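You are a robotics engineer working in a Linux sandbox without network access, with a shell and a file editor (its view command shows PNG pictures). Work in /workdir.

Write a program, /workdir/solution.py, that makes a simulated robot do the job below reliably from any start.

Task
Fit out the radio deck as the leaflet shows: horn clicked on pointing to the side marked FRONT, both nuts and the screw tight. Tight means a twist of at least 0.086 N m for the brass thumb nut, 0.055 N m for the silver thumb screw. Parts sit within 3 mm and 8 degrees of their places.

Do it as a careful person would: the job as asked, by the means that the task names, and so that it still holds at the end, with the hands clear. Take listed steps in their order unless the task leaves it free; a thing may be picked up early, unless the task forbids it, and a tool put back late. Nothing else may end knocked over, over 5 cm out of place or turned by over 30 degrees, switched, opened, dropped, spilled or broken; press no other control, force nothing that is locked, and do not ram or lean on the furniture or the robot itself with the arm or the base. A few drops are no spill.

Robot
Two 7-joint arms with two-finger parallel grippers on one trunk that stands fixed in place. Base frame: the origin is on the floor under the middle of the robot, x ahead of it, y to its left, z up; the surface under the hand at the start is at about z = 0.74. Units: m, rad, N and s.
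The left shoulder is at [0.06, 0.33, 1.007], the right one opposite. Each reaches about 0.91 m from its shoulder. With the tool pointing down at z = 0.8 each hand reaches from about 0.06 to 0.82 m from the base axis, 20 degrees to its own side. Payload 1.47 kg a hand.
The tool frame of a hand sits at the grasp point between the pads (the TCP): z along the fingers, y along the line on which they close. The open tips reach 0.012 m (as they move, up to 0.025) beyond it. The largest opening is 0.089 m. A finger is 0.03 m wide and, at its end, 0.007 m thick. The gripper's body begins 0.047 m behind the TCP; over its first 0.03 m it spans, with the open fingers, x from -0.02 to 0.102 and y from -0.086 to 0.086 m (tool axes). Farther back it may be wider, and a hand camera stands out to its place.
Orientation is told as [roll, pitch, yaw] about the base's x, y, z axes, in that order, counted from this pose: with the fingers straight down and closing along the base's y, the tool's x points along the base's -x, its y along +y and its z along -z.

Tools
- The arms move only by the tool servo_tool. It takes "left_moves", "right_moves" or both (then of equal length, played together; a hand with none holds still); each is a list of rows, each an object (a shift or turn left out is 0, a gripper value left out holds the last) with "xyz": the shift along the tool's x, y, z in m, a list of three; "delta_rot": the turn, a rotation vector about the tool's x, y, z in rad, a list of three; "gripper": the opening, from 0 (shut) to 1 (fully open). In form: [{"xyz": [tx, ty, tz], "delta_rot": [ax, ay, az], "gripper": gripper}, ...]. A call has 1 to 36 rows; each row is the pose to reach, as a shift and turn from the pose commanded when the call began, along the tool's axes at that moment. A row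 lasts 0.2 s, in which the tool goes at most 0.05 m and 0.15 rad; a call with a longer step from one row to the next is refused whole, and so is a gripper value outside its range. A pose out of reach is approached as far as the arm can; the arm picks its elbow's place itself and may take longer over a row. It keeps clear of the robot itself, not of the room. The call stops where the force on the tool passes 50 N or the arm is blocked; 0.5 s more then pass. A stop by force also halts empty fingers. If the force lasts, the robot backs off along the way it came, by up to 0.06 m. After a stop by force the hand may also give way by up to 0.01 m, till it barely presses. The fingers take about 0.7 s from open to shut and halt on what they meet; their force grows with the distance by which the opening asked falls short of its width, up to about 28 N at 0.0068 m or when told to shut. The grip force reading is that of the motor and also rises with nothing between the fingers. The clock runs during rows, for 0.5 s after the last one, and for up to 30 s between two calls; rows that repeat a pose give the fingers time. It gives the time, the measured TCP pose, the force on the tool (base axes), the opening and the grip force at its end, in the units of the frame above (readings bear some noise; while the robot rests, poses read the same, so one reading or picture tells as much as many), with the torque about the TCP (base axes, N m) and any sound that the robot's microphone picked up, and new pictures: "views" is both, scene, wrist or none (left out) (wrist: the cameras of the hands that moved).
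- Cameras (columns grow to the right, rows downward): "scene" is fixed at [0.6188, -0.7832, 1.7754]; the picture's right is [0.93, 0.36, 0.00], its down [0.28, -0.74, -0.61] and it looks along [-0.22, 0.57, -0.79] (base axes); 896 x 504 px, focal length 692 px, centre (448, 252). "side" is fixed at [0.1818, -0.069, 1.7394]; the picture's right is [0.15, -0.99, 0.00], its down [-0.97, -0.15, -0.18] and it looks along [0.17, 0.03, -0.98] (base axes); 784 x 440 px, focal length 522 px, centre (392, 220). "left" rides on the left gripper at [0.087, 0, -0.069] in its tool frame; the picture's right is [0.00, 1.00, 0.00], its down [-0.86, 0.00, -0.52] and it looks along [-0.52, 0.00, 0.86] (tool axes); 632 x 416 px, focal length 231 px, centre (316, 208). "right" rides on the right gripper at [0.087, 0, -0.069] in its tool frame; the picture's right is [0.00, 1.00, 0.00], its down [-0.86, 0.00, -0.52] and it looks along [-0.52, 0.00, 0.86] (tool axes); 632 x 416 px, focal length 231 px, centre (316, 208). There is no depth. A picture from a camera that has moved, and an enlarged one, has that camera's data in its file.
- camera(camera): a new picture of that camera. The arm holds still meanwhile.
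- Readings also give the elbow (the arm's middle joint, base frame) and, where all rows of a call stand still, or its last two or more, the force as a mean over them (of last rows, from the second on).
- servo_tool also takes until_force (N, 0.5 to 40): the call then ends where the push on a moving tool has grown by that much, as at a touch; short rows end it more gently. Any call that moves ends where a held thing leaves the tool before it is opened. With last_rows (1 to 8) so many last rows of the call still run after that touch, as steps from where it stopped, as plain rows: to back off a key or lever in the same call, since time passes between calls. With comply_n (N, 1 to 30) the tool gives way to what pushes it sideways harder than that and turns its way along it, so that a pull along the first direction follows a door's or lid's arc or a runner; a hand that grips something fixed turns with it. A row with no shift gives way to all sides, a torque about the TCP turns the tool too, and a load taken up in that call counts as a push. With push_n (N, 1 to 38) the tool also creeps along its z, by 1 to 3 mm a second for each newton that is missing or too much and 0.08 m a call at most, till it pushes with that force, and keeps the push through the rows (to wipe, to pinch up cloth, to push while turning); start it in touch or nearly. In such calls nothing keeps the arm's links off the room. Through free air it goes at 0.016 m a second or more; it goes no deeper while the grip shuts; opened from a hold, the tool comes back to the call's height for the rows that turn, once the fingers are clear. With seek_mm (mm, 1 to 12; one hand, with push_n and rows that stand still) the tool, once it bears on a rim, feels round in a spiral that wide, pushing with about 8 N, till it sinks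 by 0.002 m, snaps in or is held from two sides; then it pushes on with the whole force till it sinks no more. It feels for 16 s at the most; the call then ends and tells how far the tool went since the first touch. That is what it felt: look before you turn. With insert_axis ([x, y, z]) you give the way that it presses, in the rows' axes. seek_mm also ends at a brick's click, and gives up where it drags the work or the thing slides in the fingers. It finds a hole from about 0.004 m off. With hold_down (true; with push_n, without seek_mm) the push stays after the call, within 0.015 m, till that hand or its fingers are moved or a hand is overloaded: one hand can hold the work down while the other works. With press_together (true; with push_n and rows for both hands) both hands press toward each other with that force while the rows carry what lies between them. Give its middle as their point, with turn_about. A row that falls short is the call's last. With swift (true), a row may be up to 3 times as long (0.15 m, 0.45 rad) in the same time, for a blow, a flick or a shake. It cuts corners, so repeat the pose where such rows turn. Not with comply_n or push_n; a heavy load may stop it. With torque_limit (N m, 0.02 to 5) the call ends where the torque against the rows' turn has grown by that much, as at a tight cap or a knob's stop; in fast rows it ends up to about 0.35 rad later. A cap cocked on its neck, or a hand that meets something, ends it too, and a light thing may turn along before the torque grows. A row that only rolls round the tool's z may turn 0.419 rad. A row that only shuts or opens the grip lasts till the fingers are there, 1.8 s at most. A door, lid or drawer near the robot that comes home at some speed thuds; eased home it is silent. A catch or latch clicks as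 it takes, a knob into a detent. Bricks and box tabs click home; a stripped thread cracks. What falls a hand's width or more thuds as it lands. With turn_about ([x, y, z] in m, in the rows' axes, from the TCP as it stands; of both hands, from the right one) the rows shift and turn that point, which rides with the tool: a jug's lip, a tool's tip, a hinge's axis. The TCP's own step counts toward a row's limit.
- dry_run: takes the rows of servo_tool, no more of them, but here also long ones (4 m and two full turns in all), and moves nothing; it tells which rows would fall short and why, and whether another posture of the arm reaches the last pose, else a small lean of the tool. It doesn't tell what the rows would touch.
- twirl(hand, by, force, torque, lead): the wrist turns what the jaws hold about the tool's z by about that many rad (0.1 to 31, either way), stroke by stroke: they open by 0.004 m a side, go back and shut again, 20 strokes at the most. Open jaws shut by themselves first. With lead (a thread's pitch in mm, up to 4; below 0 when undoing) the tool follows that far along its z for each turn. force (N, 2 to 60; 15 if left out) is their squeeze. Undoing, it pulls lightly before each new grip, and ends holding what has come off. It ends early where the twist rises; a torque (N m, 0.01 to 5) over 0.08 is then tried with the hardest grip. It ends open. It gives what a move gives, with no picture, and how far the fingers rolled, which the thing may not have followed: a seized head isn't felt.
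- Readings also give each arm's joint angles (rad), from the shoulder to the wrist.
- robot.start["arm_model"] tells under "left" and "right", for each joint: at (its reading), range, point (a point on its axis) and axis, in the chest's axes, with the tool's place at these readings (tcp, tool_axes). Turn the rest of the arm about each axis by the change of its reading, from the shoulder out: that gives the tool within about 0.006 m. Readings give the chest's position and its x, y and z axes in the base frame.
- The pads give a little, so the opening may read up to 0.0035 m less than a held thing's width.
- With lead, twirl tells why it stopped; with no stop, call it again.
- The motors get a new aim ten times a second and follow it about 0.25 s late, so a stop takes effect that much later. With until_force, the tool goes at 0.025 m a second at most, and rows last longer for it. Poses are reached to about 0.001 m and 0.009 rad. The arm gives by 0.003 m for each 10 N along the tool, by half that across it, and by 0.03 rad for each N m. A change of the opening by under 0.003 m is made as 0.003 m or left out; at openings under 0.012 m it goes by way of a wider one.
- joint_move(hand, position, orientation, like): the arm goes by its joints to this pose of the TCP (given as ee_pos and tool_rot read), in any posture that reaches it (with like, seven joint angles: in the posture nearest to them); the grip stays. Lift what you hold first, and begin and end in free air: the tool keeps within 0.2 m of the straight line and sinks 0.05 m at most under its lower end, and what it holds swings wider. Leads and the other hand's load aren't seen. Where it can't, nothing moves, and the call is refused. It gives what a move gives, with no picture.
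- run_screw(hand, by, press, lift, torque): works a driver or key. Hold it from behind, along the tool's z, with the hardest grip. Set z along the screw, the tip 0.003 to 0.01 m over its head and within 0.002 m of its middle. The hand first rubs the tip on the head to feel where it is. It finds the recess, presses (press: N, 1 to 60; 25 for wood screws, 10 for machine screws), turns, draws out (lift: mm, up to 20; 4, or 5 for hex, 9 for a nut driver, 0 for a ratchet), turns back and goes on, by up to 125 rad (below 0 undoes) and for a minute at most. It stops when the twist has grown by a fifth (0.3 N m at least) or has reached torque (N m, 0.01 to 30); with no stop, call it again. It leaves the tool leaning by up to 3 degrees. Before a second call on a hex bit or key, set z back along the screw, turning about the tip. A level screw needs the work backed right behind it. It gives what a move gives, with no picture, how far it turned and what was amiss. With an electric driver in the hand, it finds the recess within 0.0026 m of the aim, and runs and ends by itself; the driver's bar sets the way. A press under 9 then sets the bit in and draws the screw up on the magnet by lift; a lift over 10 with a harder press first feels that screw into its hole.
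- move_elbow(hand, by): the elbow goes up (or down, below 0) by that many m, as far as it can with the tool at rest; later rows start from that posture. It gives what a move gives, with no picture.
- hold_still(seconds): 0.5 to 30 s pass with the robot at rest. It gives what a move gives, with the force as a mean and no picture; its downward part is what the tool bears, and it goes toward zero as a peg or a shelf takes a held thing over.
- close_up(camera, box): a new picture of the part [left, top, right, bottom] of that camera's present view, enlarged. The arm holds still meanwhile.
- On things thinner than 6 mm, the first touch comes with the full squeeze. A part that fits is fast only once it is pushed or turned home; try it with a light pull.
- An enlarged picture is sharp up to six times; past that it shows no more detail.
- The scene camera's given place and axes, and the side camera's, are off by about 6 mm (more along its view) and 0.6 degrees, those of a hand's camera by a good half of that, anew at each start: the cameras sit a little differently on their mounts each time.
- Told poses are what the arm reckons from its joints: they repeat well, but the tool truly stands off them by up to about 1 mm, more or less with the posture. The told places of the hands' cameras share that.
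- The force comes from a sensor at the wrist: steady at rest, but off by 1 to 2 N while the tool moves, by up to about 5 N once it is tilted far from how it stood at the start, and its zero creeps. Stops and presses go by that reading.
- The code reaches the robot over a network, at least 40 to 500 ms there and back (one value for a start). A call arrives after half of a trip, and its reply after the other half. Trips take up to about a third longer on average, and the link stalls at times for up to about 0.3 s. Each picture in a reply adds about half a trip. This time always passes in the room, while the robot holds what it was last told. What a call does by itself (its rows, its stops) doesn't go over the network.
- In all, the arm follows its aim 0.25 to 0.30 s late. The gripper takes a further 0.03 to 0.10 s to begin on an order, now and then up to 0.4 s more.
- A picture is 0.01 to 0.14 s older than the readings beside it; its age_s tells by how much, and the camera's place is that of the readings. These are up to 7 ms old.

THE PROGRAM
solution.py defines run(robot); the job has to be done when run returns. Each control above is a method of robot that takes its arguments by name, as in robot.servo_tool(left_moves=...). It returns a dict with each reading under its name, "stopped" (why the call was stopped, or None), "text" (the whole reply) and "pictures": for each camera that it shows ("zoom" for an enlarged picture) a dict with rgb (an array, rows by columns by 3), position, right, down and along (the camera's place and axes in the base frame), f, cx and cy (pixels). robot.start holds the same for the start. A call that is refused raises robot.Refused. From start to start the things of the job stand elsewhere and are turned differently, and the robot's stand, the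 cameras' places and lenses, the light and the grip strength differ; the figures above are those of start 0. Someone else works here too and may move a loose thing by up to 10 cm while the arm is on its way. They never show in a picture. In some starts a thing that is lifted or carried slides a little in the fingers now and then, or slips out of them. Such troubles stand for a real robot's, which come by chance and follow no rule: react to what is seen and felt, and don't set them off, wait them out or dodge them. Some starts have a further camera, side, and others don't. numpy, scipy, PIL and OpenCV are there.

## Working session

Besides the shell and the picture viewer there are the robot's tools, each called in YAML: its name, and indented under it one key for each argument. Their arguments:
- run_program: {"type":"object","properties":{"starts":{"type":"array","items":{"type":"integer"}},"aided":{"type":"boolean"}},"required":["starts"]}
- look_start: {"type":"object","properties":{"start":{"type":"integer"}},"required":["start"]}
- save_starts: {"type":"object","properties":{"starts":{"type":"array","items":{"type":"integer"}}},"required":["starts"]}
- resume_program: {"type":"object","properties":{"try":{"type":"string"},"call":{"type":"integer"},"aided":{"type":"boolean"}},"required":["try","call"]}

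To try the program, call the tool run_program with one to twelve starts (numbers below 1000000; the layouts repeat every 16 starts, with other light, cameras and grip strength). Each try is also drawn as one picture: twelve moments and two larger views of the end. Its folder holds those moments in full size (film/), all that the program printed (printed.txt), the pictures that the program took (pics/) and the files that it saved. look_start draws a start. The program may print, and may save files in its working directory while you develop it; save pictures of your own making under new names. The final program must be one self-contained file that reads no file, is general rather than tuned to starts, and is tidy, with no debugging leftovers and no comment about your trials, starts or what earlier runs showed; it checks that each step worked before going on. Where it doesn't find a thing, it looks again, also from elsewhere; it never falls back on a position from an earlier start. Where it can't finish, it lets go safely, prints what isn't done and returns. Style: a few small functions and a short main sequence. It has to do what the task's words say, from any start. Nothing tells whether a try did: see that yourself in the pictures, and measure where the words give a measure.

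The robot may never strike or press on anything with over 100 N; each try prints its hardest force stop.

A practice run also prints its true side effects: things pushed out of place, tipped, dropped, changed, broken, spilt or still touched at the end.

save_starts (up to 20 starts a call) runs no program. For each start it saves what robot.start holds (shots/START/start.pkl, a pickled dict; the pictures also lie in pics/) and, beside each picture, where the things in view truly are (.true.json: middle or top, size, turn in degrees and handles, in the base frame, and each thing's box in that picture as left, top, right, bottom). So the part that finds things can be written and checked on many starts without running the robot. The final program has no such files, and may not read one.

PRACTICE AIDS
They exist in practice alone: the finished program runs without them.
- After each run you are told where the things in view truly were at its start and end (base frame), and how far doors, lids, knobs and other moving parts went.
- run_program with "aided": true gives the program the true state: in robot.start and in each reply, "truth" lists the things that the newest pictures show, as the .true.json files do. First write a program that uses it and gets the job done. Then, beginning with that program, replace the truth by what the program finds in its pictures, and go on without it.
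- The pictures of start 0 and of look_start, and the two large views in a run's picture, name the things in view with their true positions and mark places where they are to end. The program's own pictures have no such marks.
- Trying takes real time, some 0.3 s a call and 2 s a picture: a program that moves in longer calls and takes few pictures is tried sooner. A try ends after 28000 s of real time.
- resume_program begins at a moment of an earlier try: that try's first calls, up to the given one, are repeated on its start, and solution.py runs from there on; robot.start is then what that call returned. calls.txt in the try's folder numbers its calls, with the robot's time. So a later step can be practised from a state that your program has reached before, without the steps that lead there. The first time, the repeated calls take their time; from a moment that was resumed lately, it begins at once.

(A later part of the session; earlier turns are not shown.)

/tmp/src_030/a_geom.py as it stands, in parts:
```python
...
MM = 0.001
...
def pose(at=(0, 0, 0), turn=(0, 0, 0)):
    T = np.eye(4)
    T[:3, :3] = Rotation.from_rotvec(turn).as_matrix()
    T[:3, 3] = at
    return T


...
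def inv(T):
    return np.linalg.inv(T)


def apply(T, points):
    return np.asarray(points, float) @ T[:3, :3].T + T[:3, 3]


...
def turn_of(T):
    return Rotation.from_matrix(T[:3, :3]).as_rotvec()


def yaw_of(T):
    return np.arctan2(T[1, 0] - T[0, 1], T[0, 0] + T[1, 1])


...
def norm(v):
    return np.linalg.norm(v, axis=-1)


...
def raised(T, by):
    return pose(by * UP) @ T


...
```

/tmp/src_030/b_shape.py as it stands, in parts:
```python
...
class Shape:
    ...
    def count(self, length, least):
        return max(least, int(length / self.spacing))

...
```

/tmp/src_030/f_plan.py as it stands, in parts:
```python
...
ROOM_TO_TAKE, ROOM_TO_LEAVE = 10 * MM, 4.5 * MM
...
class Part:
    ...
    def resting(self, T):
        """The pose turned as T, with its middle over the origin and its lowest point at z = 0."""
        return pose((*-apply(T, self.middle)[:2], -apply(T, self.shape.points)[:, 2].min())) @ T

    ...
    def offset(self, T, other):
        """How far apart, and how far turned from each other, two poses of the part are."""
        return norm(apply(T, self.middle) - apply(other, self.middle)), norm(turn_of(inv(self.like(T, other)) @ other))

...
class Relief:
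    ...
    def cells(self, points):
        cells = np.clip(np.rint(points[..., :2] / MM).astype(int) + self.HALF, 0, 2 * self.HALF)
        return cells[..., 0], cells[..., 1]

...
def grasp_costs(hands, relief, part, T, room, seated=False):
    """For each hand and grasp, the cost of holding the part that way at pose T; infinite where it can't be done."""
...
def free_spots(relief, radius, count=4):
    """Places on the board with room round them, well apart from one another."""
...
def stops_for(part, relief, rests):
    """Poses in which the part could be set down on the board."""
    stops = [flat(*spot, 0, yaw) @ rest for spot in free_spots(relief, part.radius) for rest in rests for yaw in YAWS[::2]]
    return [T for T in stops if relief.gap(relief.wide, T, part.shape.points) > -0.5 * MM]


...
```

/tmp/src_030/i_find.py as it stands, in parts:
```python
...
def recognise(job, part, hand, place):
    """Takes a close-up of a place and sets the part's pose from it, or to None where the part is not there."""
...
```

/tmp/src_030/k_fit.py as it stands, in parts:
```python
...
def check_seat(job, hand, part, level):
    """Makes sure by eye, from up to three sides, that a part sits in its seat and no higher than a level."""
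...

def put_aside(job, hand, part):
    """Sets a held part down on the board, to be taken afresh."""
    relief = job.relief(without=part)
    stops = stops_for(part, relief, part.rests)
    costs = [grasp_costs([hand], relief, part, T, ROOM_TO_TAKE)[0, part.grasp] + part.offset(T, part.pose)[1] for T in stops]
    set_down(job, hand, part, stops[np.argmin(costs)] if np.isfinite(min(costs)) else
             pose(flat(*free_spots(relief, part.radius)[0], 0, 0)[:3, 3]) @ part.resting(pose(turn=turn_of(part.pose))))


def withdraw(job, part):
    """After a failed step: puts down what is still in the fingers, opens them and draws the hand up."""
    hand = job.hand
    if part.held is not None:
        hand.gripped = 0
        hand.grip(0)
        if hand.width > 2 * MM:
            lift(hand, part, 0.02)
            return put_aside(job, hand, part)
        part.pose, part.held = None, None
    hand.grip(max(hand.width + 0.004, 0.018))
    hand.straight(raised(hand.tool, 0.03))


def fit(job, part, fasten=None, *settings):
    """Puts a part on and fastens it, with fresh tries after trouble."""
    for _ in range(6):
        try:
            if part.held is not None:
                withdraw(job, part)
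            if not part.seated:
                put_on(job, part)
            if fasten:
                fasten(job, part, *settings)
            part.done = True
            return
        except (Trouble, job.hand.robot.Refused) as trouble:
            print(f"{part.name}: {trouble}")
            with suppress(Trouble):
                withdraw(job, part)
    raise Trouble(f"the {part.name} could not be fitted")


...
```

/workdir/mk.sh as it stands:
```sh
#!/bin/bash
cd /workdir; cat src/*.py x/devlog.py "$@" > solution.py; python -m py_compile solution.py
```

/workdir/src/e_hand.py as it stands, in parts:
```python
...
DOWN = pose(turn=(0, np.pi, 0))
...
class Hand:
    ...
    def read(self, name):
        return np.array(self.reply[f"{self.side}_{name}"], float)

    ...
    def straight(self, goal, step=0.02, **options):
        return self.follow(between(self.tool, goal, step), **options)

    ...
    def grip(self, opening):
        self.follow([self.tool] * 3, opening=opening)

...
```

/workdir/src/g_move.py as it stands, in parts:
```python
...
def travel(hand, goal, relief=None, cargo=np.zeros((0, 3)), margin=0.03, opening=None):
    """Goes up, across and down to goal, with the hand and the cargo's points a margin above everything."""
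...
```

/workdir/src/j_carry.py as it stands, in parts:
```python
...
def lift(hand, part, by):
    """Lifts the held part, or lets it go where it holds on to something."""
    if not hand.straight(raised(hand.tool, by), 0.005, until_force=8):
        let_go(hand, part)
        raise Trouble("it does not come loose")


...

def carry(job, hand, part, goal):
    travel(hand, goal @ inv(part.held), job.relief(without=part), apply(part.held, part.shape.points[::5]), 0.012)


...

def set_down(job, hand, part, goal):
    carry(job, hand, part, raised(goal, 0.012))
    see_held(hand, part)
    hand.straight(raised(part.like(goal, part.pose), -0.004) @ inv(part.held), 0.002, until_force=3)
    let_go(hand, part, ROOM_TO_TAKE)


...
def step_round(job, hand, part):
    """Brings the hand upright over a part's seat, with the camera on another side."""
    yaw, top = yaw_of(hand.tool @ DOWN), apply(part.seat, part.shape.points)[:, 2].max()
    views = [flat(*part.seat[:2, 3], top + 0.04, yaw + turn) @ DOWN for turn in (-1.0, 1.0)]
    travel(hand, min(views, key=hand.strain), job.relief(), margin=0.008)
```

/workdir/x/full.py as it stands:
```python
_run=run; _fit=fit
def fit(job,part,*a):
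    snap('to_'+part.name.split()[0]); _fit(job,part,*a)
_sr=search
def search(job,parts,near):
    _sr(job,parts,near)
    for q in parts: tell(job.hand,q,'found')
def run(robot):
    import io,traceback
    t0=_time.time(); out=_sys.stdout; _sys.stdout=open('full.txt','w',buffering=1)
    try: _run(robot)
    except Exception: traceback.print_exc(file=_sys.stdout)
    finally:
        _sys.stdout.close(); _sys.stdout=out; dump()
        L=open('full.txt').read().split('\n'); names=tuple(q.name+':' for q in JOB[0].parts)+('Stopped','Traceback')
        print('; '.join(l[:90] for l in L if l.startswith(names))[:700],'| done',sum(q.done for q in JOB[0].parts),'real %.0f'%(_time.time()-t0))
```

```bash
cd /workdir; python - <<'E'
def sub(path, old, new):
    s=open(path).read(); assert s.count(old)==1,(path,old[:60],s.count(old)); open(path,'w').write(s.replace(old,new))
sub('src/j_carry.py','''def carry(job, hand, part, goal):
    travel(hand, goal @ inv(part.held), job.relief(without=part), apply(part.held, part.shape.points[::5]), 0.012)
''','''def carry(job, hand, part, goal, margin=0.012):
    travel(hand, goal @ inv(part.held), job.relief(without=part), apply(part.held, part.shape.points[::5]), margin)
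''')
sub('src/j_carry.py','''def set_down(job, hand, part, goal):
    carry(job, hand, part, raised(goal, 0.012))
''','''def set_down(job, hand, part, goal, margin=0.012):
    carry(job, hand, part, raised(goal, margin), margin)
''')
sub('src/j_carry.py','''    yaw, top = yaw_of(hand.tool @ DOWN), apply(part.seat, part.shape.points)[:, 2].max()
''','''    yaw, top = yaw_of(hand.tool @ DOWN), max(apply(T, part.shape.points)[:, 2].max() for T in (part.seat, part.pose))
''')
s=open('src/k_fit.py').read()
a=s.index('def put_aside('); b=s.index('def fit(job')
s=s[:a]+'''def put_aside(job, hand, part):
    """Sets a held part down on the board, to be taken afresh. It is carried high, for it may hang in any way."""
    lift(hand, part, 2 * part.radius)
    relief = job.relief(without=part)
    stops = stops_for(part, relief, part.rests)
    costs = [grasp_costs([hand], relief, part, T, ROOM_TO_TAKE)[0, part.grasp] + part.offset(T, part.pose)[1] for T in stops]
    as_held = pose((*free_spots(relief, part.radius)[0], 0)) @ part.resting(pose(turn=turn_of(part.pose)))
    set_down(job, hand, part, stops[np.argmin(costs)] if np.isfinite(costs).any() else as_held, 2 * part.radius)


def unload(job, hand, part):
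    """Gives what is still in the fingers something to stand on: what it has slipped onto, a free spot, or what is below."""
    def touch_down(by):
        return not hand.straight(raised(hand.tool, -by), 0.003, until_force=3)
    slipped, hand.gripped = not hand.gripped, 0
    hand.grip(0)
    if hand.width > 2 * MM and not (slipped and touch_down(0.006)):
        with suppress(Trouble, hand.robot.Refused):
            put_aside(job, hand, part)
        if part.held is not None:
            touch_down(0.3)


def look_below(job, hand, part):
    """A part that left the fingers may have dropped into its seat, or lie right below."""
    if norm((part.pose - part.seat)[:2, 3]) < 0.012:
        with suppress(Trouble):
            return check_seat(job, hand, part, part.level)
    relief, place = job.relief(without=part), part.place
    place[2] = min(place[2], relief.wide[relief.cells(place)] + part.middle[2])
    recognise(job, part, hand, place)


def withdraw(job, part):
    """After a failed step: empties the fingers, draws the hand up, and looks where the part has got to."""
    hand = job.hand
    if part.held is not None:
        unload(job, hand, part)
    lost = part.held is not None
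    hand.grip(max(hand.width + 0.004, 0.018))
    if lost:
        part.pose, part.held = hand.tool @ part.held, None
    hand.straight(raised(hand.tool, 0.03))
    if lost:
        look_below(job, hand, part)


'''+s[b:]
s=s.replace('''            if part.held is not None:
                withdraw(job, part)
            if not part.seated:''','''            if not part.seated:''')
s=s.replace('''            with suppress(Trouble):
                withdraw(job, part)''','''            with suppress(Trouble, job.hand.robot.Refused):
                withdraw(job, part)''')
open('src/k_fit.py','w').write(s)
E
sed -n '/^def fit(job/,$p' src/k_fit.py | head -24; ./mk.sh x/r1.py
```

```text
def fit(job, part, fasten=None, *settings):
    """Puts a part on and fastens it, with fresh tries after trouble."""
    for _ in range(6):
        try:
            if not part.seated:
                put_on(job, part)
            if fasten:
                fasten(job, part, *settings)
            part.done = True
            return
        except (Trouble, job.hand.robot.Refused) as trouble:
            print(f"{part.name}: {trouble}")
            with suppress(Trouble, job.hand.robot.Refused):
                withdraw(job, part)
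    raise Trouble(f"the {part.name} could not be fitted")


def assemble(job):
    servo, clamp, first_nut, second_nut, horn, screw, pack = job.parts
    find_deck(job)
    for hand in job.hands:
        calibrate(job, hand)
    search(job, job.parts, job.hand.tool[:3, 3])
    fit(job, servo)
```

run_program:
  starts: [19]
  aided: true

```text
start 19: the program ran to its end; ended at 110 s after 51 calls; force stops 0; side effects: none; picture: runs/033_start19/film.png
truly, at the start (base frame, m): new steering servo middle [0.506, -0.039, 0.772], turned -99.0 degrees; blue servo clamp middle [0.455, 0.166, 0.76], turned -90.0 degrees; yellow hard pack middle [0.271, -0.171, 0.759], turned -179.0 degrees; brass thumb nut middle [0.367, 0.195, 0.754], turned 96.0 degrees; brass thumb nut middle [0.365, 0.165, 0.754], turned -90.0 degrees; red servo horn middle [0.461, 0.085, 0.754], turned -90.0 degrees; silver thumb screw middle [0.352, -0.172, 0.756], turned 151.0 degrees; radio deck middle [0.41, -0.05, 0.778], turned -90.0 degrees; radio deck leaflet middle [0.635, -0.049, 0.873], turned -89.0 degrees; green parts board middle [0.41, -0.05, 0.749], turned -90.0 degrees; yellow tool chest middle [0.405, 0.365, 0.764], turned -90.0 degrees; white cool box lid middle [0.485, 0.38, 0.757], turned -90.0 degrees; beige tent roll middle [0.312, 0.37, 0.761], turned -90.0 degrees; red fire extinguisher middle [0.41, 0.435, 0.774], turned -90.0 degrees; green jerry can middle [0.325, 0.448, 0.774], turned -90.0 degrees; blue cool box middle [0.485, 0.48, 0.765], turned -90.0 degrees
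truly, at the end (base frame, m): new steering servo middle [0.506, -0.039, 0.772], turned -99.0 degrees; blue servo clamp middle [0.455, 0.166, 0.76], turned -90.0 degrees; yellow hard pack middle [0.271, -0.171, 0.759], turned -179.0 degrees; brass thumb nut middle [0.367, 0.195, 0.754], turned 96.0 degrees; brass thumb nut middle [0.365, 0.165, 0.754], turned -90.0 degrees; red servo horn middle [0.461, 0.085, 0.754], turned -90.0 degrees; silver thumb screw middle [0.352, -0.172, 0.756], turned 151.0 degrees; radio deck middle [0.41, -0.05, 0.778], turned -90.0 degrees; green parts board middle [0.41, -0.05, 0.749], turned -90.0 degrees; radio deck leaflet middle [0.635, -0.049, 0.873], turned -89.0 degrees; yellow tool chest middle [0.405, 0.365, 0.764], turned -90.0 degrees; beige tent roll middle [0.312, 0.37, 0.761], turned -90.0 degrees; white cool box lid middle [0.485, 0.38, 0.757], turned -90.0 degrees; red fire extinguisher middle [0.41, 0.435, 0.774], turned -90.0 degrees; green jerry can middle [0.325, 0.448, 0.774], turned -90.0 degrees
pick [17] t 34.6 p [ -3.  -88.5  57.1] F [-0.1 -0.4 -0.8] T [ 0.05 -0.09  0.04] w 0.0123 0.0 q [ 0.9   0.23  0.32  2.42 -1.44  0.8  -0.72] roll -0.72 
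goal [413.77  30.82 844.8 ] r[  85.5 -111.2   35.4] [-0.18 -0.68 -0.71] strain 0.23097074451517374 (np.float64(0.37009865736754505), np.float64(0.8788785218884723)) roll -2.2960707915700604
seat [20] t 43.1 p [-79.1   5.6  96.1] F [ 0.  -0.3  0.4] T [ 0.06  0.   -0.02] w 0.0123 0.0 q [-0.    0.19  0.44  2.35  1.08  0.81 -2.26] roll -2.3 
pick [30] t 65.1 p [ -7.3 -88.   58.8] F [-0.4  0.  -0.6] T [-0.02 -0.09  0.02] w 0.0117 0.2 q [ 0.33  0.27  0.89  2.46 -1.2   1.12 -0.55] roll 0.63 
goal [413.93 -11.3  844.99] r[ -85.4 -111.5  -35.2] [-0.18  0.68 -0.71] strain 0.23424138728246757 (np.float64(0.3776446758720162), np.float64(0.855637037593239)) roll 2.270952467322973
seat [35] t 74.7 p [-36.9   5.6  96.3] F [-0.2 -0.3 -0.3] T [ 0.07 -0.01 -0.03] w 0.0117 0.1 q [-0.46  0.32  0.97  2.34  0.91  0.65 -2.13] roll 2.27 
pick [46] t 97.7 p [-140.4  -19.8   56.6] F [-0.3 -0.4 -1.1] T [ 0.06 -0.15  0.04] w 0.0123 0.1 q [-0.54  0.09  1.34  2.68 -1.82  0.65 -0.66] roll -0.6 
goal [413.88  30.88 844.98] r[  85.6 -111.3   35.3] [-0.18 -0.68 -0.71] strain 0.23092576019008584 (np.float64(0.370135489104762), np.float64(0.8772798470835694)) roll -2.2929007818852414
seat [50] t 108.2 p [-79.1   5.7  96.3] F [-0.2 -0.3 -0.1] T [-0.01 -0.02  0.01] w 0.0123 0.0 q [-0.45  0.26  0.91  2.37  0.96  0.71 -2.18] roll -2.29
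```

```bash
cd /workdir; ./mk.sh x/full.py
```

```text
(no output)
```

run_program:
  starts: [12,14,15,19,25,4,7,8,11,20,23,24]
  aided: true

```text
start 12: the program ran to its end; ended at 1217 s after 673 calls; force stops 0; side effects: none; picture: runs/034_start12/film.png
truly, at the start (base frame, m): new steering servo middle [0.48, 0.237, 0.772], turned -178.0 degrees; blue servo clamp middle [0.455, 0.166, 0.76], turned -90.0 degrees; yellow hard pack middle [0.321, -0.288, 0.762], turned 171.0 degrees; brass thumb nut middle [0.267, 0.241, 0.744], turned -77.0 degrees; brass thumb nut middle [0.365, 0.165, 0.754], turned -90.0 degrees; red servo horn middle [0.429, 0.082, 0.754], turned 162.0 degrees; silver thumb screw middle [0.386, -0.224, 0.756], turned 46.0 degrees; radio deck middle [0.41, -0.05, 0.778], turned -90.0 degrees; yellow tool chest middle [0.405, 0.365, 0.764], turned -90.0 degrees; green parts board middle [0.41, -0.05, 0.749], turned -90.0 degrees; white cool box lid middle [0.485, 0.38, 0.757], turned -90.0 degrees; beige tent roll middle [0.312, 0.37, 0.761], turned -90.0 degrees; radio deck leaflet middle [0.641, -0.1, 0.873], turned -89.0 degrees; red fire extinguisher middle [0.41, 0.435, 0.774], turned -90.0 degrees; green jerry can middle [0.325, 0.448, 0.774], turned -90.0 degrees; blue cool box middle [0.485, 0.48, 0.765], turned -90.0 degrees
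truly, at the end (base frame, m): new steering servo middle [0.41, -0.001, 0.788], turned -90.0 degrees; blue servo clamp middle [0.41, -0.002, 0.797], turned -90.0 degrees; yellow hard pack middle [0.41, -0.091, 0.78], turned -90.0 degrees; brass thumb nut middle [0.409, 0.033, 0.804], turned -60.0 degrees; brass thumb nut middle [0.409, -0.037, 0.804], turned -125.0 degrees; red servo horn middle [0.398, 0.008, 0.81], turned -87.0 degrees; silver thumb screw middle [0.409, 0.009, 0.817], turned -165.0 degrees; red jerry can middle [0.325, 0.5, 0.774], turned -90.0 degrees; green jerry can middle [0.325, 0.448, 0.774], turned -90.0 degrees; white gas bottle middle [0.41, 0.498, 0.772], turned -90.0 degrees; red fire extinguisher middle [0.41, 0.435, 0.774], turned -90.0 degrees; beige tent roll middle [0.312, 0.37, 0.761], turned -90.0 degrees; yellow tool chest middle [0.405, 0.365, 0.764], turned -90.0 degrees; blue cool box middle [0.485, 0.48, 0.765], turned -90.0 degrees; roof rack middle [0.4, 0.671, 0.785], turned -90.0 degrees; white cool box lid middle [0.485, 0.38, 0.757], turned -90.0 degrees
 | done 7 real 2045

start 14: the program ran to its end; ended at 1454 s after 742 calls; force stops 0; side effects: none; picture: runs/034_start14/film.png
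truly, at the start (base frame, m): new steering servo middle [0.249, 0.182, 0.762], turned -173.0 degrees; blue servo clamp middle [0.455, 0.166, 0.76], turned -90.0 degrees; yellow hard pack middle [0.296, -0.106, 0.762], turned 83.0 degrees; brass thumb nut middle [0.377, 0.227, 0.754], turned -63.0 degrees; brass thumb nut middle [0.376, 0.1, 0.754], turned 164.0 degrees; red servo horn middle [0.445, 0.084, 0.754], turned 154.0 degrees; silver thumb screw middle [0.36, -0.211, 0.756], turned 121.0 degrees; yellow tool chest middle [0.405, 0.365, 0.764], turned -90.0 degrees; white cool box lid middle [0.485, 0.38, 0.757], turned -90.0 degrees; red fire extinguisher middle [0.41, 0.435, 0.774], turned -90.0 degrees; beige tent roll middle [0.312, 0.37, 0.761], turned -90.0 degrees; radio deck leaflet middle [0.643, -0.096, 0.873], turned -88.0 degrees; green jerry can middle [0.325, 0.448, 0.774], turned -90.0 degrees; radio deck middle [0.41, -0.05, 0.778], turned -90.0 degrees; blue cool box middle [0.485, 0.48, 0.765], turned -90.0 degrees; white gas bottle middle [0.41, 0.498, 0.772], turned -90.0 degrees
truly, at the end (base frame, m): new steering servo middle [0.409, -0.001, 0.788], turned -89.0 degrees; blue servo clamp middle [0.41, -0.001, 0.797], turned -89.0 degrees; yellow hard pack middle [0.41, -0.091, 0.78], turned -90.0 degrees; brass thumb nut middle [0.409, -0.036, 0.804], turned -115.0 degrees; brass thumb nut middle [0.409, 0.034, 0.804], turned 150.0 degrees; red servo horn middle [0.398, 0.009, 0.81], turned -90.0 degrees; silver thumb screw middle [0.409, 0.009, 0.817], turned 71.0 degrees; red jerry can middle [0.325, 0.5, 0.774], turned -90.0 degrees; green jerry can middle [0.325, 0.448, 0.774], turned -90.0 degrees; white gas bottle middle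 [0.41, 0.498, 0.772], turned -90.0 degrees; red fire extinguisher middle [0.41, 0.435, 0.774], turned -90.0 degrees; beige tent roll middle [0.312, 0.37, 0.761], turned -90.0 degrees; yellow tool chest middle [0.405, 0.365, 0.764], turned -90.0 degrees; blue cool box middle [0.485, 0.48, 0.765], turned -90.0 degrees; roof rack middle [0.4, 0.671, 0.785], turned -90.0 degrees; white cool box lid middle [0.485, 0.38, 0.757], turned -90.0 degrees
 | done 7 real 2401

start 15: the program ran to its end; ended at 1209 s after 732 calls; force stops 0; side effects: none; picture: runs/034_start15/film.png
truly, at the start (base frame, m): new steering servo middle [0.349, -0.184, 0.762], turned -126.0 degrees; blue servo clamp middle [0.555, 0.166, 0.76], turned -90.0 degrees; yellow hard pack middle [0.563, -0.276, 0.762], turned -69.0 degrees; brass thumb nut middle [0.459, 0.235, 0.754], turned -100.0 degrees; brass thumb nut middle [0.465, 0.165, 0.754], turned -90.0 degrees; red servo horn middle [0.53, 0.088, 0.754], turned -124.0 degrees; silver thumb screw middle [0.447, -0.13, 0.756], turned -10.0 degrees; radio deck middle [0.51, -0.05, 0.778], turned -90.0 degrees; green parts board middle [0.51, -0.05, 0.749], turned -90.0 degrees; radio deck leaflet middle [0.737, -0.064, 0.873], turned -90.0 degrees
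truly, at the end (base frame, m): new steering servo middle [0.51, -0.002, 0.788], turned -90.0 degrees; blue servo clamp middle [0.51, -0.001, 0.797], turned -90.0 degrees; yellow hard pack middle [0.51, -0.092, 0.78], turned -89.0 degrees; brass thumb nut middle [0.51, -0.037, 0.804], turned -141.0 degrees; brass thumb nut middle [0.509, 0.033, 0.804], turned -99.0 degrees; red servo horn middle [0.499, 0.009, 0.81], turned -91.0 degrees; silver thumb screw middle [0.51, 0.008, 0.817], turned -100.0 degrees; red jerry can middle [0.425, 0.5, 0.774], turned -90.0 degrees; green jerry can middle [0.425, 0.448, 0.774], turned -90.0 degrees; beige tent roll middle [0.412, 0.37, 0.761], turned -90.0 degrees; white gas bottle middle [0.51, 0.498, 0.772], turned -90.0 degrees; red fire extinguisher middle [0.51, 0.435, 0.774], turned -90.0 degrees; yellow tool chest middle [0.505, 0.365, 0.764], turned -90.0 degrees; roof rack middle [0.5, 0.671, 0.785], turned -90.0 degrees; blue cool box middle [0.585, 0.48, 0.765], turned -90.0 degrees; beige parts board middle [0.5, 0.67, 0.749], turned -90.0 degrees
servo: it slipped in the fingers; first nut: it slipped in the fingers; horn: no hand has a clear way to take it; horn: no hand has a clear way to take it; horn: no hand has a clear way to take it | done 7 real 2200

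start 19: the program ran to its end; ended at 1087 s after 651 calls; force stops 0; side effects: none; picture: runs/034_start19/film.png
truly, at the start (base frame, m): new steering servo middle [0.506, -0.039, 0.772], turned -99.0 degrees; blue servo clamp middle [0.455, 0.166, 0.76], turned -90.0 degrees; yellow hard pack middle [0.271, -0.171, 0.759], turned -179.0 degrees; brass thumb nut middle [0.367, 0.195, 0.754], turned 96.0 degrees; brass thumb nut middle [0.365, 0.165, 0.754], turned -90.0 degrees; red servo horn middle [0.461, 0.085, 0.754], turned -90.0 degrees; silver thumb screw middle [0.352, -0.172, 0.756], turned 151.0 degrees; radio deck middle [0.41, -0.05, 0.778], turned -90.0 degrees; radio deck leaflet middle [0.635, -0.049, 0.873], turned -89.0 degrees; green parts board middle [0.41, -0.05, 0.749], turned -90.0 degrees; yellow tool chest middle [0.405, 0.365, 0.764], turned -90.0 degrees; white cool box lid middle [0.485, 0.38, 0.757], turned -90.0 degrees; beige tent roll middle [0.312, 0.37, 0.761], turned -90.0 degrees; red fire extinguisher middle [0.41, 0.435, 0.774], turned -90.0 degrees; green jerry can middle [0.325, 0.448, 0.774], turned -90.0 degrees; blue cool box middle [0.485, 0.48, 0.765], turned -90.0 degrees
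truly, at the end (base frame, m): new steering servo middle [0.41, 0.0, 0.788], turned -90.0 degrees; blue servo clamp middle [0.41, 0.0, 0.797], turned -90.0 degrees; yellow hard pack middle [0.409, -0.09, 0.78], turned -89.0 degrees; brass thumb nut middle [0.409, -0.035, 0.804], turned 66.0 degrees; brass thumb nut middle [0.409, 0.035, 0.804], turned -118.0 degrees; red servo horn middle [0.398, 0.01, 0.81], turned -87.0 degrees; silver thumb screw middle [0.409, 0.01, 0.817], turned 96.0 degrees; red jerry can middle [0.325, 0.5, 0.774], turned -90.0 degrees; green jerry can middle [0.325, 0.448, 0.774], turned -90.0 degrees; white gas bottle middle [0.41, 0.498, 0.772], turned -90.0 degrees; red fire extinguisher middle [0.41, 0.435, 0.774], turned -90.0 degrees; beige tent roll middle [0.312, 0.37, 0.761], turned -90.0 degrees; yellow tool chest middle [0.405, 0.365, 0.764], turned -90.0 degrees; blue cool box middle [0.485, 0.48, 0.765], turned -90.0 degrees; roof rack middle [0.4, 0.671, 0.785], turned -90.0 degrees; white cool box lid middle [0.485, 0.38, 0.757], turned -90.0 degrees
screw: no hand has a clear way to take it | done 7 real 1959

start 25: the program ran to its end; ended at 1125 s after 651 calls; force stops 0; side effects: none; picture: runs/034_start25/film.png
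truly, at the start (base frame, m): new steering servo middle [0.604, 0.06, 0.772], turned 170.0 degrees; blue servo clamp middle [0.755, 0.266, 0.76], turned -90.0 degrees; yellow hard pack middle [0.74, -0.201, 0.762], turned 136.0 degrees; brass thumb nut middle [0.665, 0.32, 0.754], turned -90.0 degrees; brass thumb nut middle [0.646, 0.244, 0.754], turned 170.0 degrees; red servo horn middle [0.761, 0.185, 0.754], turned -90.0 degrees; silver thumb screw middle [0.66, -0.09, 0.761], turned -90.0 degrees; red jerry can middle [0.625, 0.6, 0.774], turned -90.0 degrees; green jerry can middle [0.625, 0.548, 0.774], turned -90.0 degrees; beige tent roll middle [0.612, 0.47, 0.761], turned -90.0 degrees; radio deck middle [0.71, 0.05, 0.778], turned -90.0 degrees; green parts board middle [0.71, 0.05, 0.749], turned -90.0 degrees; white gas bottle middle [0.71, 0.598, 0.772], turned -90.0 degrees; red fire extinguisher middle [0.71, 0.535, 0.774], turned -90.0 degrees
truly, at the end (base frame, m): new steering servo middle [0.71, 0.099, 0.788], turned -90.0 degrees; blue servo clamp middle [0.709, 0.099, 0.797], turned -90.0 degrees; yellow hard pack middle [0.71, 0.008, 0.78], turned -90.0 degrees; brass thumb nut middle [0.709, 0.064, 0.804], turned -117.0 degrees; brass thumb nut middle [0.709, 0.134, 0.804], turned 154.0 degrees; red servo horn middle [0.699, 0.11, 0.81], turned -93.0 degrees; silver thumb screw middle [0.709, 0.109, 0.817], turned -75.0 degrees; beige tent roll middle [0.612, 0.47, 0.761], turned -90.0 degrees; green jerry can middle [0.625, 0.548, 0.774], turned -90.0 degrees; red jerry can middle [0.625, 0.6, 0.774], turned -90.0 degrees
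pack: it slipped in the fingers | done 7 real 1972

start 4: the program ran to its end; ended at 1215 s after 725 calls; force stops 0; side effects: none; picture: runs/034_start4/film.png
truly, at the start (base frame, m): new steering servo middle [0.797, -0.071, 0.772], turned 39.0 degrees; blue servo clamp middle [0.755, 0.266, 0.76], turned -90.0 degrees; yellow hard pack middle [0.686, -0.217, 0.762], turned 0.0 degrees; brass thumb nut middle [0.665, 0.32, 0.754], turned -90.0 degrees; brass thumb nut middle [0.673, 0.21, 0.754], turned 0.0 degrees; red servo horn middle [0.761, 0.185, 0.754], turned -90.0 degrees; silver thumb screw middle [0.672, -0.121, 0.756], turned 114.0 degrees; red jerry can middle [0.625, 0.6, 0.774], turned -90.0 degrees; green jerry can middle [0.625, 0.548, 0.774], turned -90.0 degrees; beige tent roll middle [0.612, 0.47, 0.761], turned -90.0 degrees; white gas bottle middle [0.71, 0.598, 0.772], turned -90.0 degrees; roof rack middle [0.7, 0.771, 0.785], turned -90.0 degrees; red fire extinguisher middle [0.71, 0.535, 0.774], turned -90.0 degrees; beige parts board middle [0.7, 0.77, 0.749], turned -90.0 degrees; yellow tool chest middle [0.705, 0.465, 0.764], turned -90.0 degrees; blue cool box middle [0.785, 0.58, 0.765], turned -90.0 degrees
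truly, at the end (base frame, m): new steering servo middle [0.709, 0.099, 0.788], turned -90.0 degrees; blue servo clamp middle [0.709, 0.098, 0.797], turned -89.0 degrees; yellow hard pack middle [0.709, 0.01, 0.78], turned -89.0 degrees; brass thumb nut middle [0.709, 0.064, 0.804], turned -116.0 degrees; brass thumb nut middle [0.708, 0.134, 0.804], turned -37.0 degrees; red servo horn middle [0.698, 0.108, 0.81], turned -89.0 degrees; silver thumb screw middle [0.709, 0.109, 0.817], turned 102.0 degrees; beige tent roll middle [0.612, 0.47, 0.761], turned -90.0 degrees; green jerry can middle [0.625, 0.548, 0.774], turned -90.0 degrees; red jerry can middle [0.625, 0.6, 0.774], turned -90.0 degrees
second nut: it slipped in the fingers | done 7 real 2349

start 7: the program ran to its end; ended at 1040 s after 598 calls; force stops 0; side effects: none; picture: runs/034_start7/film.png
truly, at the start (base frame, m): new steering servo middle [0.251, -0.126, 0.762], turned 131.0 degrees; blue servo clamp middle [0.455, 0.116, 0.76], turned -90.0 degrees; yellow hard pack middle [0.393, -0.395, 0.762], turned 150.0 degrees; brass thumb nut middle [0.365, 0.17, 0.754], turned -90.0 degrees; brass thumb nut middle [0.365, 0.115, 0.754], turned -90.0 degrees; red servo horn middle [0.461, 0.035, 0.754], turned -90.0 degrees; silver thumb screw middle [0.345, -0.245, 0.756], turned -169.0 degrees; radio deck leaflet middle [0.639, -0.102, 0.873], turned -90.0 degrees; radio deck middle [0.41, -0.1, 0.778], turned -90.0 degrees; green parts board middle [0.41, -0.1, 0.749], turned -90.0 degrees
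truly, at the end (base frame, m): new steering servo middle [0.41, -0.05, 0.788], turned -90.0 degrees; blue servo clamp middle [0.41, -0.05, 0.797], turned -90.0 degrees; yellow hard pack middle [0.393, -0.394, 0.762], turned 150.0 degrees; brass thumb nut middle [0.41, -0.086, 0.804], turned -156.0 degrees; brass thumb nut middle [0.409, -0.016, 0.804], turned -97.0 degrees; red servo horn middle [0.399, -0.041, 0.81], turned -88.0 degrees; silver thumb screw middle [0.345, -0.245, 0.756], turned -80.0 degrees; red jerry can middle [0.325, 0.45, 0.774], turned -90.0 degrees; green jerry can middle [0.325, 0.398, 0.774], turned -90.0 degrees; white gas bottle middle [0.41, 0.448, 0.772], turned -90.0 degrees; red fire extinguisher middle [0.41, 0.385, 0.774], turned -90.0 degrees; roof rack middle [0.4, 0.621, 0.785], turned -90.0 degrees; beige parts board middle [0.4, 0.62, 0.749], turned -90.0 degrees; blue cool box middle [0.485, 0.43, 0.765], turned -90.0 degrees; beige tent roll middle [0.312, 0.32, 0.761], turned -90.0 degrees; yellow tool chest middle [0.405, 0.315, 0.764], turned -90.0 degrees
screw: no hand has a clear way to take it; screw: no hand has a clear way to take it; screw: no hand has a clear way to take it; screw: no hand has a clear way to take it; screw: no hand has a clear way to take it; screw: no hand has a clear way to take it; Stopped: the screw could not be fitted. Not done: screw, pack. | done 5 real 1982

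start 8: the program ran to its end; ended at 1224 s after 758 calls; force stops 0; side effects: none; picture: runs/034_start8/film.png
truly, at the start (base frame, m): new steering servo middle [0.318, 0.041, 0.772], turned 149.0 degrees; blue servo clamp middle [0.455, 0.166, 0.76], turned -90.0 degrees; yellow hard pack middle [0.27, -0.204, 0.758], turned -122.0 degrees; brass thumb nut middle [0.371, 0.247, 0.754], turned -56.0 degrees; brass thumb nut middle [0.365, 0.165, 0.754], turned -90.0 degrees; red servo horn middle [0.461, 0.085, 0.754], turned -90.0 degrees; silver thumb screw middle [0.349, -0.097, 0.756], turned -66.0 degrees; radio deck middle [0.41, -0.05, 0.778], turned -90.0 degrees; green parts board middle [0.41, -0.05, 0.749], turned -90.0 degrees; radio deck leaflet middle [0.647, -0.043, 0.873], turned -89.0 degrees; yellow tool chest middle [0.405, 0.365, 0.764], turned -90.0 degrees; beige tent roll middle [0.312, 0.37, 0.761], turned -90.0 degrees; white cool box lid middle [0.485, 0.38, 0.757], turned -90.0 degrees; red fire extinguisher middle [0.41, 0.435, 0.774], turned -90.0 degrees; green jerry can middle [0.325, 0.448, 0.774], turned -90.0 degrees
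truly, at the end (base frame, m): new steering servo middle [0.41, -0.001, 0.788], turned -90.0 degrees; blue servo clamp middle [0.41, -0.001, 0.797], turned -90.0 degrees; yellow hard pack middle [0.409, -0.091, 0.78], turned -89.0 degrees; brass thumb nut middle [0.409, 0.035, 0.804], turned -77.0 degrees; brass thumb nut middle [0.409, -0.035, 0.804], turned -119.0 degrees; red servo horn middle [0.399, 0.01, 0.81], turned -92.0 degrees; silver thumb screw middle [0.41, 0.009, 0.817], turned -101.0 degrees; red jerry can middle [0.325, 0.5, 0.774], turned -90.0 degrees; green jerry can middle [0.325, 0.448, 0.774], turned -90.0 degrees; white gas bottle middle [0.41, 0.498, 0.772], turned -90.0 degrees; red fire extinguisher middle [0.41, 0.435, 0.774], turned -90.0 degrees; beige tent roll middle [0.312, 0.37, 0.761], turned -90.0 degrees; yellow tool chest middle [0.405, 0.365, 0.764], turned -90.0 degrees; blue cool box middle [0.485, 0.48, 0.765], turned -90.0 degrees; roof rack middle [0.4, 0.671, 0.785], turned -90.0 degrees; white cool box lid middle [0.485, 0.38, 0.757], turned -90.0 degrees
first nut: it does not come tight | done 7 real 2253

start 11: the program ran to its end; ended at 1360 s after 702 calls; force stops 0; side effects: none; picture: runs/034_start11/film.png
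truly, at the start (base frame, m): new steering servo middle [0.336, -0.257, 0.768], turned -155.0 degrees; blue servo clamp middle [0.505, 0.116, 0.76], turned -90.0 degrees; yellow hard pack middle [0.425, -0.39, 0.762], turned -6.0 degrees; brass thumb nut middle [0.413, 0.179, 0.754], turned 14.0 degrees; brass thumb nut middle [0.433, 0.118, 0.754], turned -18.0 degrees; red servo horn middle [0.508, 0.052, 0.754], turned -81.0 degrees; silver thumb screw middle [0.42, -0.265, 0.756], turned -126.0 degrees; radio deck leaflet middle [0.686, -0.094, 0.873], turned -90.0 degrees; radio deck middle [0.46, -0.1, 0.778], turned -90.0 degrees; green parts board middle [0.46, -0.1, 0.749], turned -90.0 degrees; yellow tool chest middle [0.455, 0.315, 0.764], turned -90.0 degrees; white cool box lid middle [0.535, 0.33, 0.757], turned -90.0 degrees
truly, at the end (base frame, m): new steering servo middle [0.46, -0.052, 0.788], turned -90.0 degrees; blue servo clamp middle [0.46, -0.052, 0.797], turned -90.0 degrees; yellow hard pack middle [0.459, -0.142, 0.78], turned -90.0 degrees; brass thumb nut middle [0.46, -0.087, 0.804], turned -35.0 degrees; brass thumb nut middle [0.459, -0.017, 0.804], turned -75.0 degrees; red servo horn middle [0.449, -0.042, 0.81], turned -90.0 degrees; silver thumb screw middle [0.46, -0.042, 0.817], turned 85.0 degrees; red jerry can middle [0.375, 0.45, 0.774], turned -90.0 degrees; green jerry can middle [0.375, 0.398, 0.774], turned -90.0 degrees; white gas bottle middle [0.46, 0.448, 0.772], turned -90.0 degrees; roof rack middle [0.45, 0.621, 0.785], turned -90.0 degrees; red fire extinguisher middle [0.46, 0.385, 0.774], turned -90.0 degrees; beige tent roll middle [0.362, 0.32, 0.761], turned -90.0 degrees; beige parts board middle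 [0.45, 0.62, 0.749], turned -90.0 degrees; blue cool box middle [0.535, 0.43, 0.765], turned -90.0 degrees; yellow tool chest middle [0.455, 0.315, 0.764], turned -90.0 degrees
horn: no hand has a clear way to take it; horn: no hand has a clear way to take it | done 7 real 2196

start 20: the program ran to its end; ended at 1153 s after 726 calls; force stops 0; side effects: none; picture: runs/034_start20/film.png
truly, at the start (base frame, m): new steering servo middle [0.797, -0.071, 0.772], turned 39.0 degrees; blue servo clamp middle [0.755, 0.266, 0.76], turned -90.0 degrees; yellow hard pack middle [0.686, -0.217, 0.762], turned 0.0 degrees; brass thumb nut middle [0.665, 0.32, 0.754], turned -90.0 degrees; brass thumb nut middle [0.673, 0.21, 0.754], turned 0.0 degrees; red servo horn middle [0.761, 0.185, 0.754], turned -90.0 degrees; silver thumb screw middle [0.672, -0.121, 0.756], turned 114.0 degrees; red jerry can middle [0.625, 0.6, 0.774], turned -90.0 degrees; green jerry can middle [0.625, 0.548, 0.774], turned -90.0 degrees; beige tent roll middle [0.612, 0.47, 0.761], turned -90.0 degrees; white gas bottle middle [0.71, 0.598, 0.772], turned -90.0 degrees; roof rack middle [0.7, 0.771, 0.785], turned -90.0 degrees; red fire extinguisher middle [0.71, 0.535, 0.774], turned -90.0 degrees; beige parts board middle [0.7, 0.77, 0.749], turned -90.0 degrees
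truly, at the end (base frame, m): new steering servo middle [0.709, 0.099, 0.788], turned -90.0 degrees; blue servo clamp middle [0.71, 0.099, 0.797], turned -90.0 degrees; yellow hard pack middle [0.71, 0.009, 0.78], turned -89.0 degrees; brass thumb nut middle [0.709, 0.134, 0.804], turned -156.0 degrees; brass thumb nut middle [0.71, 0.064, 0.804], turned -22.0 degrees; red servo horn middle [0.698, 0.11, 0.81], turned -94.0 degrees; silver thumb screw middle [0.709, 0.109, 0.817], turned 85.0 degrees; beige tent roll middle [0.612, 0.47, 0.761], turned -90.0 degrees; green jerry can middle [0.625, 0.548, 0.774], turned -90.0 degrees; red jerry can middle [0.625, 0.6, 0.774], turned -90.0 degrees
pack: it slipped in the fingers | done 7 real 2083

start 23: the program ran to its end; ended at 1199 s after 701 calls; force stops 0; side effects: none; picture: runs/034_start23/film.png
truly, at the start (base frame, m): new steering servo middle [0.251, -0.126, 0.762], turned 131.0 degrees; blue servo clamp middle [0.455, 0.116, 0.76], turned -90.0 degrees; yellow hard pack middle [0.393, -0.395, 0.762], turned 150.0 degrees; brass thumb nut middle [0.365, 0.17, 0.754], turned -90.0 degrees; brass thumb nut middle [0.365, 0.115, 0.754], turned -90.0 degrees; red servo horn middle [0.461, 0.035, 0.754], turned -90.0 degrees; silver thumb screw middle [0.345, -0.245, 0.756], turned -169.0 degrees; radio deck middle [0.41, -0.1, 0.778], turned -90.0 degrees; green parts board middle [0.41, -0.1, 0.749], turned -90.0 degrees; radio deck leaflet middle [0.639, -0.102, 0.873], turned -90.0 degrees
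truly, at the end (base frame, m): new steering servo middle [0.409, -0.051, 0.788], turned -90.0 degrees; blue servo clamp middle [0.41, -0.051, 0.797], turned -89.0 degrees; yellow hard pack middle [0.409, -0.142, 0.78], turned -89.0 degrees; brass thumb nut middle [0.409, -0.086, 0.804], turned -128.0 degrees; brass thumb nut middle [0.408, -0.016, 0.804], turned -166.0 degrees; red servo horn middle [0.398, -0.041, 0.81], turned -91.0 degrees; silver thumb screw middle [0.409, -0.041, 0.817], turned -64.0 degrees; red jerry can middle [0.325, 0.45, 0.774], turned -90.0 degrees; green jerry can middle [0.325, 0.398, 0.774], turned -90.0 degrees; white gas bottle middle [0.41, 0.448, 0.772], turned -90.0 degrees; red fire extinguisher middle [0.41, 0.385, 0.774], turned -90.0 degrees; roof rack middle [0.4, 0.621, 0.785], turned -90.0 degrees; blue cool box middle [0.485, 0.43, 0.765], turned -90.0 degrees; beige parts board middle [0.4, 0.62, 0.749], turned -90.0 degrees; beige tent roll middle [0.312, 0.32, 0.761], turned -90.0 degrees; yellow tool chest middle [0.405, 0.315, 0.764], turned -90.0 degrees
second nut: it does not come tight | done 7 real 2098

start 24: the program ran to its end; ended at 1197 s after 696 calls; force stops 0; side effects: none; picture: runs/034_start24/film.png
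truly, at the start (base frame, m): new steering servo middle [0.318, 0.041, 0.772], turned 149.0 degrees; blue servo clamp middle [0.455, 0.166, 0.76], turned -90.0 degrees; yellow hard pack middle [0.27, -0.204, 0.758], turned -122.0 degrees; brass thumb nut middle [0.371, 0.247, 0.754], turned -56.0 degrees; brass thumb nut middle [0.365, 0.165, 0.754], turned -90.0 degrees; red servo horn middle [0.461, 0.085, 0.754], turned -90.0 degrees; silver thumb screw middle [0.349, -0.097, 0.756], turned -66.0 degrees; radio deck middle [0.41, -0.05, 0.778], turned -90.0 degrees; radio deck leaflet middle [0.646, -0.043, 0.873], turned -89.0 degrees; green parts board middle [0.41, -0.05, 0.749], turned -90.0 degrees; yellow tool chest middle [0.405, 0.365, 0.764], turned -90.0 degrees; white cool box lid middle [0.485, 0.38, 0.757], turned -90.0 degrees; beige tent roll middle [0.312, 0.37, 0.761], turned -90.0 degrees; red fire extinguisher middle [0.41, 0.435, 0.774], turned -90.0 degrees
truly, at the end (base frame, m): new steering servo middle [0.408, -0.001, 0.788], turned -89.0 degrees; blue servo clamp middle [0.409, -0.001, 0.797], turned -90.0 degrees; yellow hard pack middle [0.409, -0.091, 0.78], turned -89.0 degrees; brass thumb nut middle [0.407, 0.034, 0.804], turned -63.0 degrees; brass thumb nut middle [0.408, -0.036, 0.804], turned -135.0 degrees; red servo horn middle [0.397, 0.009, 0.81], turned -91.0 degrees; silver thumb screw middle [0.408, 0.009, 0.817], turned -97.0 degrees; red jerry can middle [0.325, 0.5, 0.774], turned -90.0 degrees; green jerry can middle [0.325, 0.448, 0.774], turned -90.0 degrees; white gas bottle middle [0.41, 0.498, 0.772], turned -90.0 degrees; red fire extinguisher middle [0.41, 0.435, 0.774], turned -90.0 degrees; beige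 tent roll middle [0.312, 0.37, 0.761], turned -90.0 degrees; yellow tool chest middle [0.405, 0.365, 0.764], turned -90.0 degrees; blue cool box middle [0.485, 0.48, 0.765], turned -90.0 degrees; roof rack middle [0.4, 0.671, 0.785], turned -90.0 degrees; white cool box lid middle [0.485, 0.38, 0.757], turned -90.0 degrees
first nut: the fingers do not get round it | done 7 real 2280
```

```bash
cd /workdir; cat runs/034_start7/printed.txt | cut -c1-150 | head -5; sed -n '/SNAP to_screw/,$p' runs/034_start7/full.txt | cut -c1-200 | head -30; echo; sed -n '/SNAP to_screw/,/SNAP to_pack/p' runs/034_start19/full.txt | cut -c1-200 | head -12; echo;  for s in 15 11; do grep "found.*horn" runs/034_start$s/full.txt | head -1;  sed -n '/SNAP to_horn/,/SNAP to_screw/p' runs/034_start$s/full.txt | cut -c1-200 | grep -v "^    " | head -12; done
```

```text
screw: no hand has a clear way to take it; screw: no hand has a clear way to take it; screw: no hand has a clear way to take it; screw: no hand has a 
SNAP to_screw call 532
screw: no hand has a clear way to take it
found [543] screw est [147.01 -75.69   6.24] r[   8.8 -123.  -123. ] | true-est [-0.2  0.2 -0.5] yaw 10 tilt 90 #116
screw: no hand has a clear way to take it
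found [554] screw est [147.05 -75.64   6.24] r[   9.3 -122.8 -122.8] | true-est [-0.2  0.2 -0.5] yaw 10 tilt 90 #119
screw: no hand has a clear way to take it
found [566] screw est [147.53 -75.7    6.24] r[  11.4 -121.6 -121.6] | true-est [-0.3  0.3 -0.5] yaw 10 tilt 90 #122
screw: no hand has a clear way to take it
found [577] screw est [147.09 -75.56   6.24] r[   8.9 -123.  -123. ] | true-est [-0.3  0.1 -0.5] yaw 10 tilt 90 #125
screw: no hand has a clear way to take it
found [588] screw est [147.21 -75.17   6.24] r[   8.9 -123.  -123. ] | true-est [-0.4 -0.3 -0.5] yaw 10 tilt 90 #128
screw: no hand has a clear way to take it
Stopped: the screw could not be fitted. Not done: screw, pack.

SNAP to_screw call 494
take right lean15 spot[-9.   3.2] [498] screw est [114.18 -53.41   6.24] r[80.7 47.4 47.4] | true-est [-0.6  1.3 -0.9] yaw -119 tilt 90 #96
    until_force [500] t 820.5 tool [120.3 -60.8  29.3] F [-0.5  0.  -0.3] T [ 0.01 -0.05 -0.01] w 0.0288 
    until_force [502] t 823.5 part [113.4 -53.9  30.6] F [-0.4  0.  -0.6] T [ 0.01 -0.03 -0.02] w 0.0191 
    until_force [508] t 836.2 part [-136.3  -13.2    5.6] F [-0.2  0.  -0.4] T [ 0.   -0.05  0.  ] w 0.0191 stopped in row 9 (right hand): touch
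screw: no hand has a clear way to take it
found [527] screw est [-138.49  -15.01    6.24] r[  31.4 -109.1 -109.1] | true-est [ 0.8 -0.4 -1.4] yaw 32 tilt 90 #101
take left lean35 spot[-9.   3.2] [531] screw est [-138.14  -14.      6.24] r[  30.8 -109.5 -109.5] | true-est [ 0.3 -1.4 -1.4] yaw 32 tilt 90 #102
    until_force [533] t 887.7 tool [-148.1    3.3   28.3] F [0.2 0.8 0.5] T [-0.08 -0.03  0.1 ] w 0.0229 
    until_force [535] t 890.7 part [-137.7  -14.1   31.3] F [0.  0.8 0.4] T [-0.09 -0.04  0.08] w 0.0123 
    until_force [545] t 905.2 part [-57.3  -3.6  64.7] F [ 0.   0.7 -0.2] T [-0.09  0.    0.06] w 0.0123 stopped in row 7 (left hand): touch
    until_force [559] t 912.0 part [-58.3   0.   60. ] F [ 0.   0.6 -0.3] T [-0.1   0.    0.06] w 0.0123 

found [86] horn est [-130.79   29.64   -0.26] r[ -0.    0.  -33.8] | true-est [-1.4 -1.5  0.3] yaw -34 tilt 5 #24
SNAP to_horn call 519
horn: no hand has a clear way to take it
found [527] horn est [-130.     32.24   -0.26] r[  0.    0.  -34.6] | true-est [-0.9 -2.2 -0.6] yaw -35 tilt 5 #94
horn: no hand has a clear way to take it
found [534] horn est [-129.94   32.04   -0.26] r[  0.    0.  -34.5] | true-est [-1.  -2.  -0.6] yaw -35 tilt 5 #96
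horn: no hand has a clear way to take it
found [541] horn est [-130.4    31.66    2.24] r[  0.    0.  -34.5] | true-est [-0.6 -1.6 -3.1] yaw -35 tilt 5 #98
take right lean40 spot[11.   3.8] [556] horn est [-131.43   29.95    0.61] r[  6.5   3.1 -33.8] | true-est [ 0.2 -1.4  0.4] yaw -34 tilt 5 #100
take right lean5 spot[0.  3.2] [572] horn est [155.31   7.62   0.36] r[  4.4  -3.  -59.8] | true-est [ 0.1 -0.4  0.6] yaw -60 tilt 5 #103
measure [601] horn est [-58.22   0.39  58.05] r[ 8.4  0.1 -0.3] | true-est [-0.8 -0.4  0.7] yaw -0 tilt 6 #117
   [611] ['heard: snap']
measure [616] horn est [-58.29   0.18  56.57] r[-0.1  0.2 -1.4] | true-est [-0.1 -0.2 -0.5] yaw -1 tilt 0 #120
found [95] horn est [-153.82   60.24    0.15] r[ 1.5 -2.9  8.9] | true-est [ 0.7 -1.  -0. ] yaw 9 tilt 5 #32
SNAP to_horn call 469
horn: no hand has a clear way to take it
found [486] horn est [-154.2    60.16    0.28] r[ 2.  -3.9  9. ] | true-est [-0.7 -0.9 -0.6] yaw 9 tilt 5 #93
horn: no hand has a clear way to take it
found [508] horn est [-154.33   59.77   -0.26] r[0. 0. 7.] | true-est [-0.5 -0.6 -0.4] yaw 9 tilt 5 #96
take left lean5 spot[0.  3.2] [513] horn est [-155.02   58.74    0.41] r[ 5.4 -0.7  8.5] | true-est [-0.   0.7 -0. ] yaw 9 tilt 5 #97
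take left lean6 spot[0.  3.2] [533] horn est [-156.6    -6.29    0.45] r[ 4.3  4.2 59.8] | true-est [-1.7  1.2  0.2] yaw 60 tilt 5 #101
measure [561] horn est [-57.6    0.81  58.02] r[8.6 0.4 1.3] | true-est [-1.3  0.3 -0.1] yaw 1 tilt 6 #115
   [571] ['heard: snap']
measure [576] horn est [-57.89   0.24  56.18] r[ 0.1 -0.3  0.1] | true-est [-1.3  0.3 -0.7] yaw 1 tilt 0 #118
SNAP to_screw call 576
```

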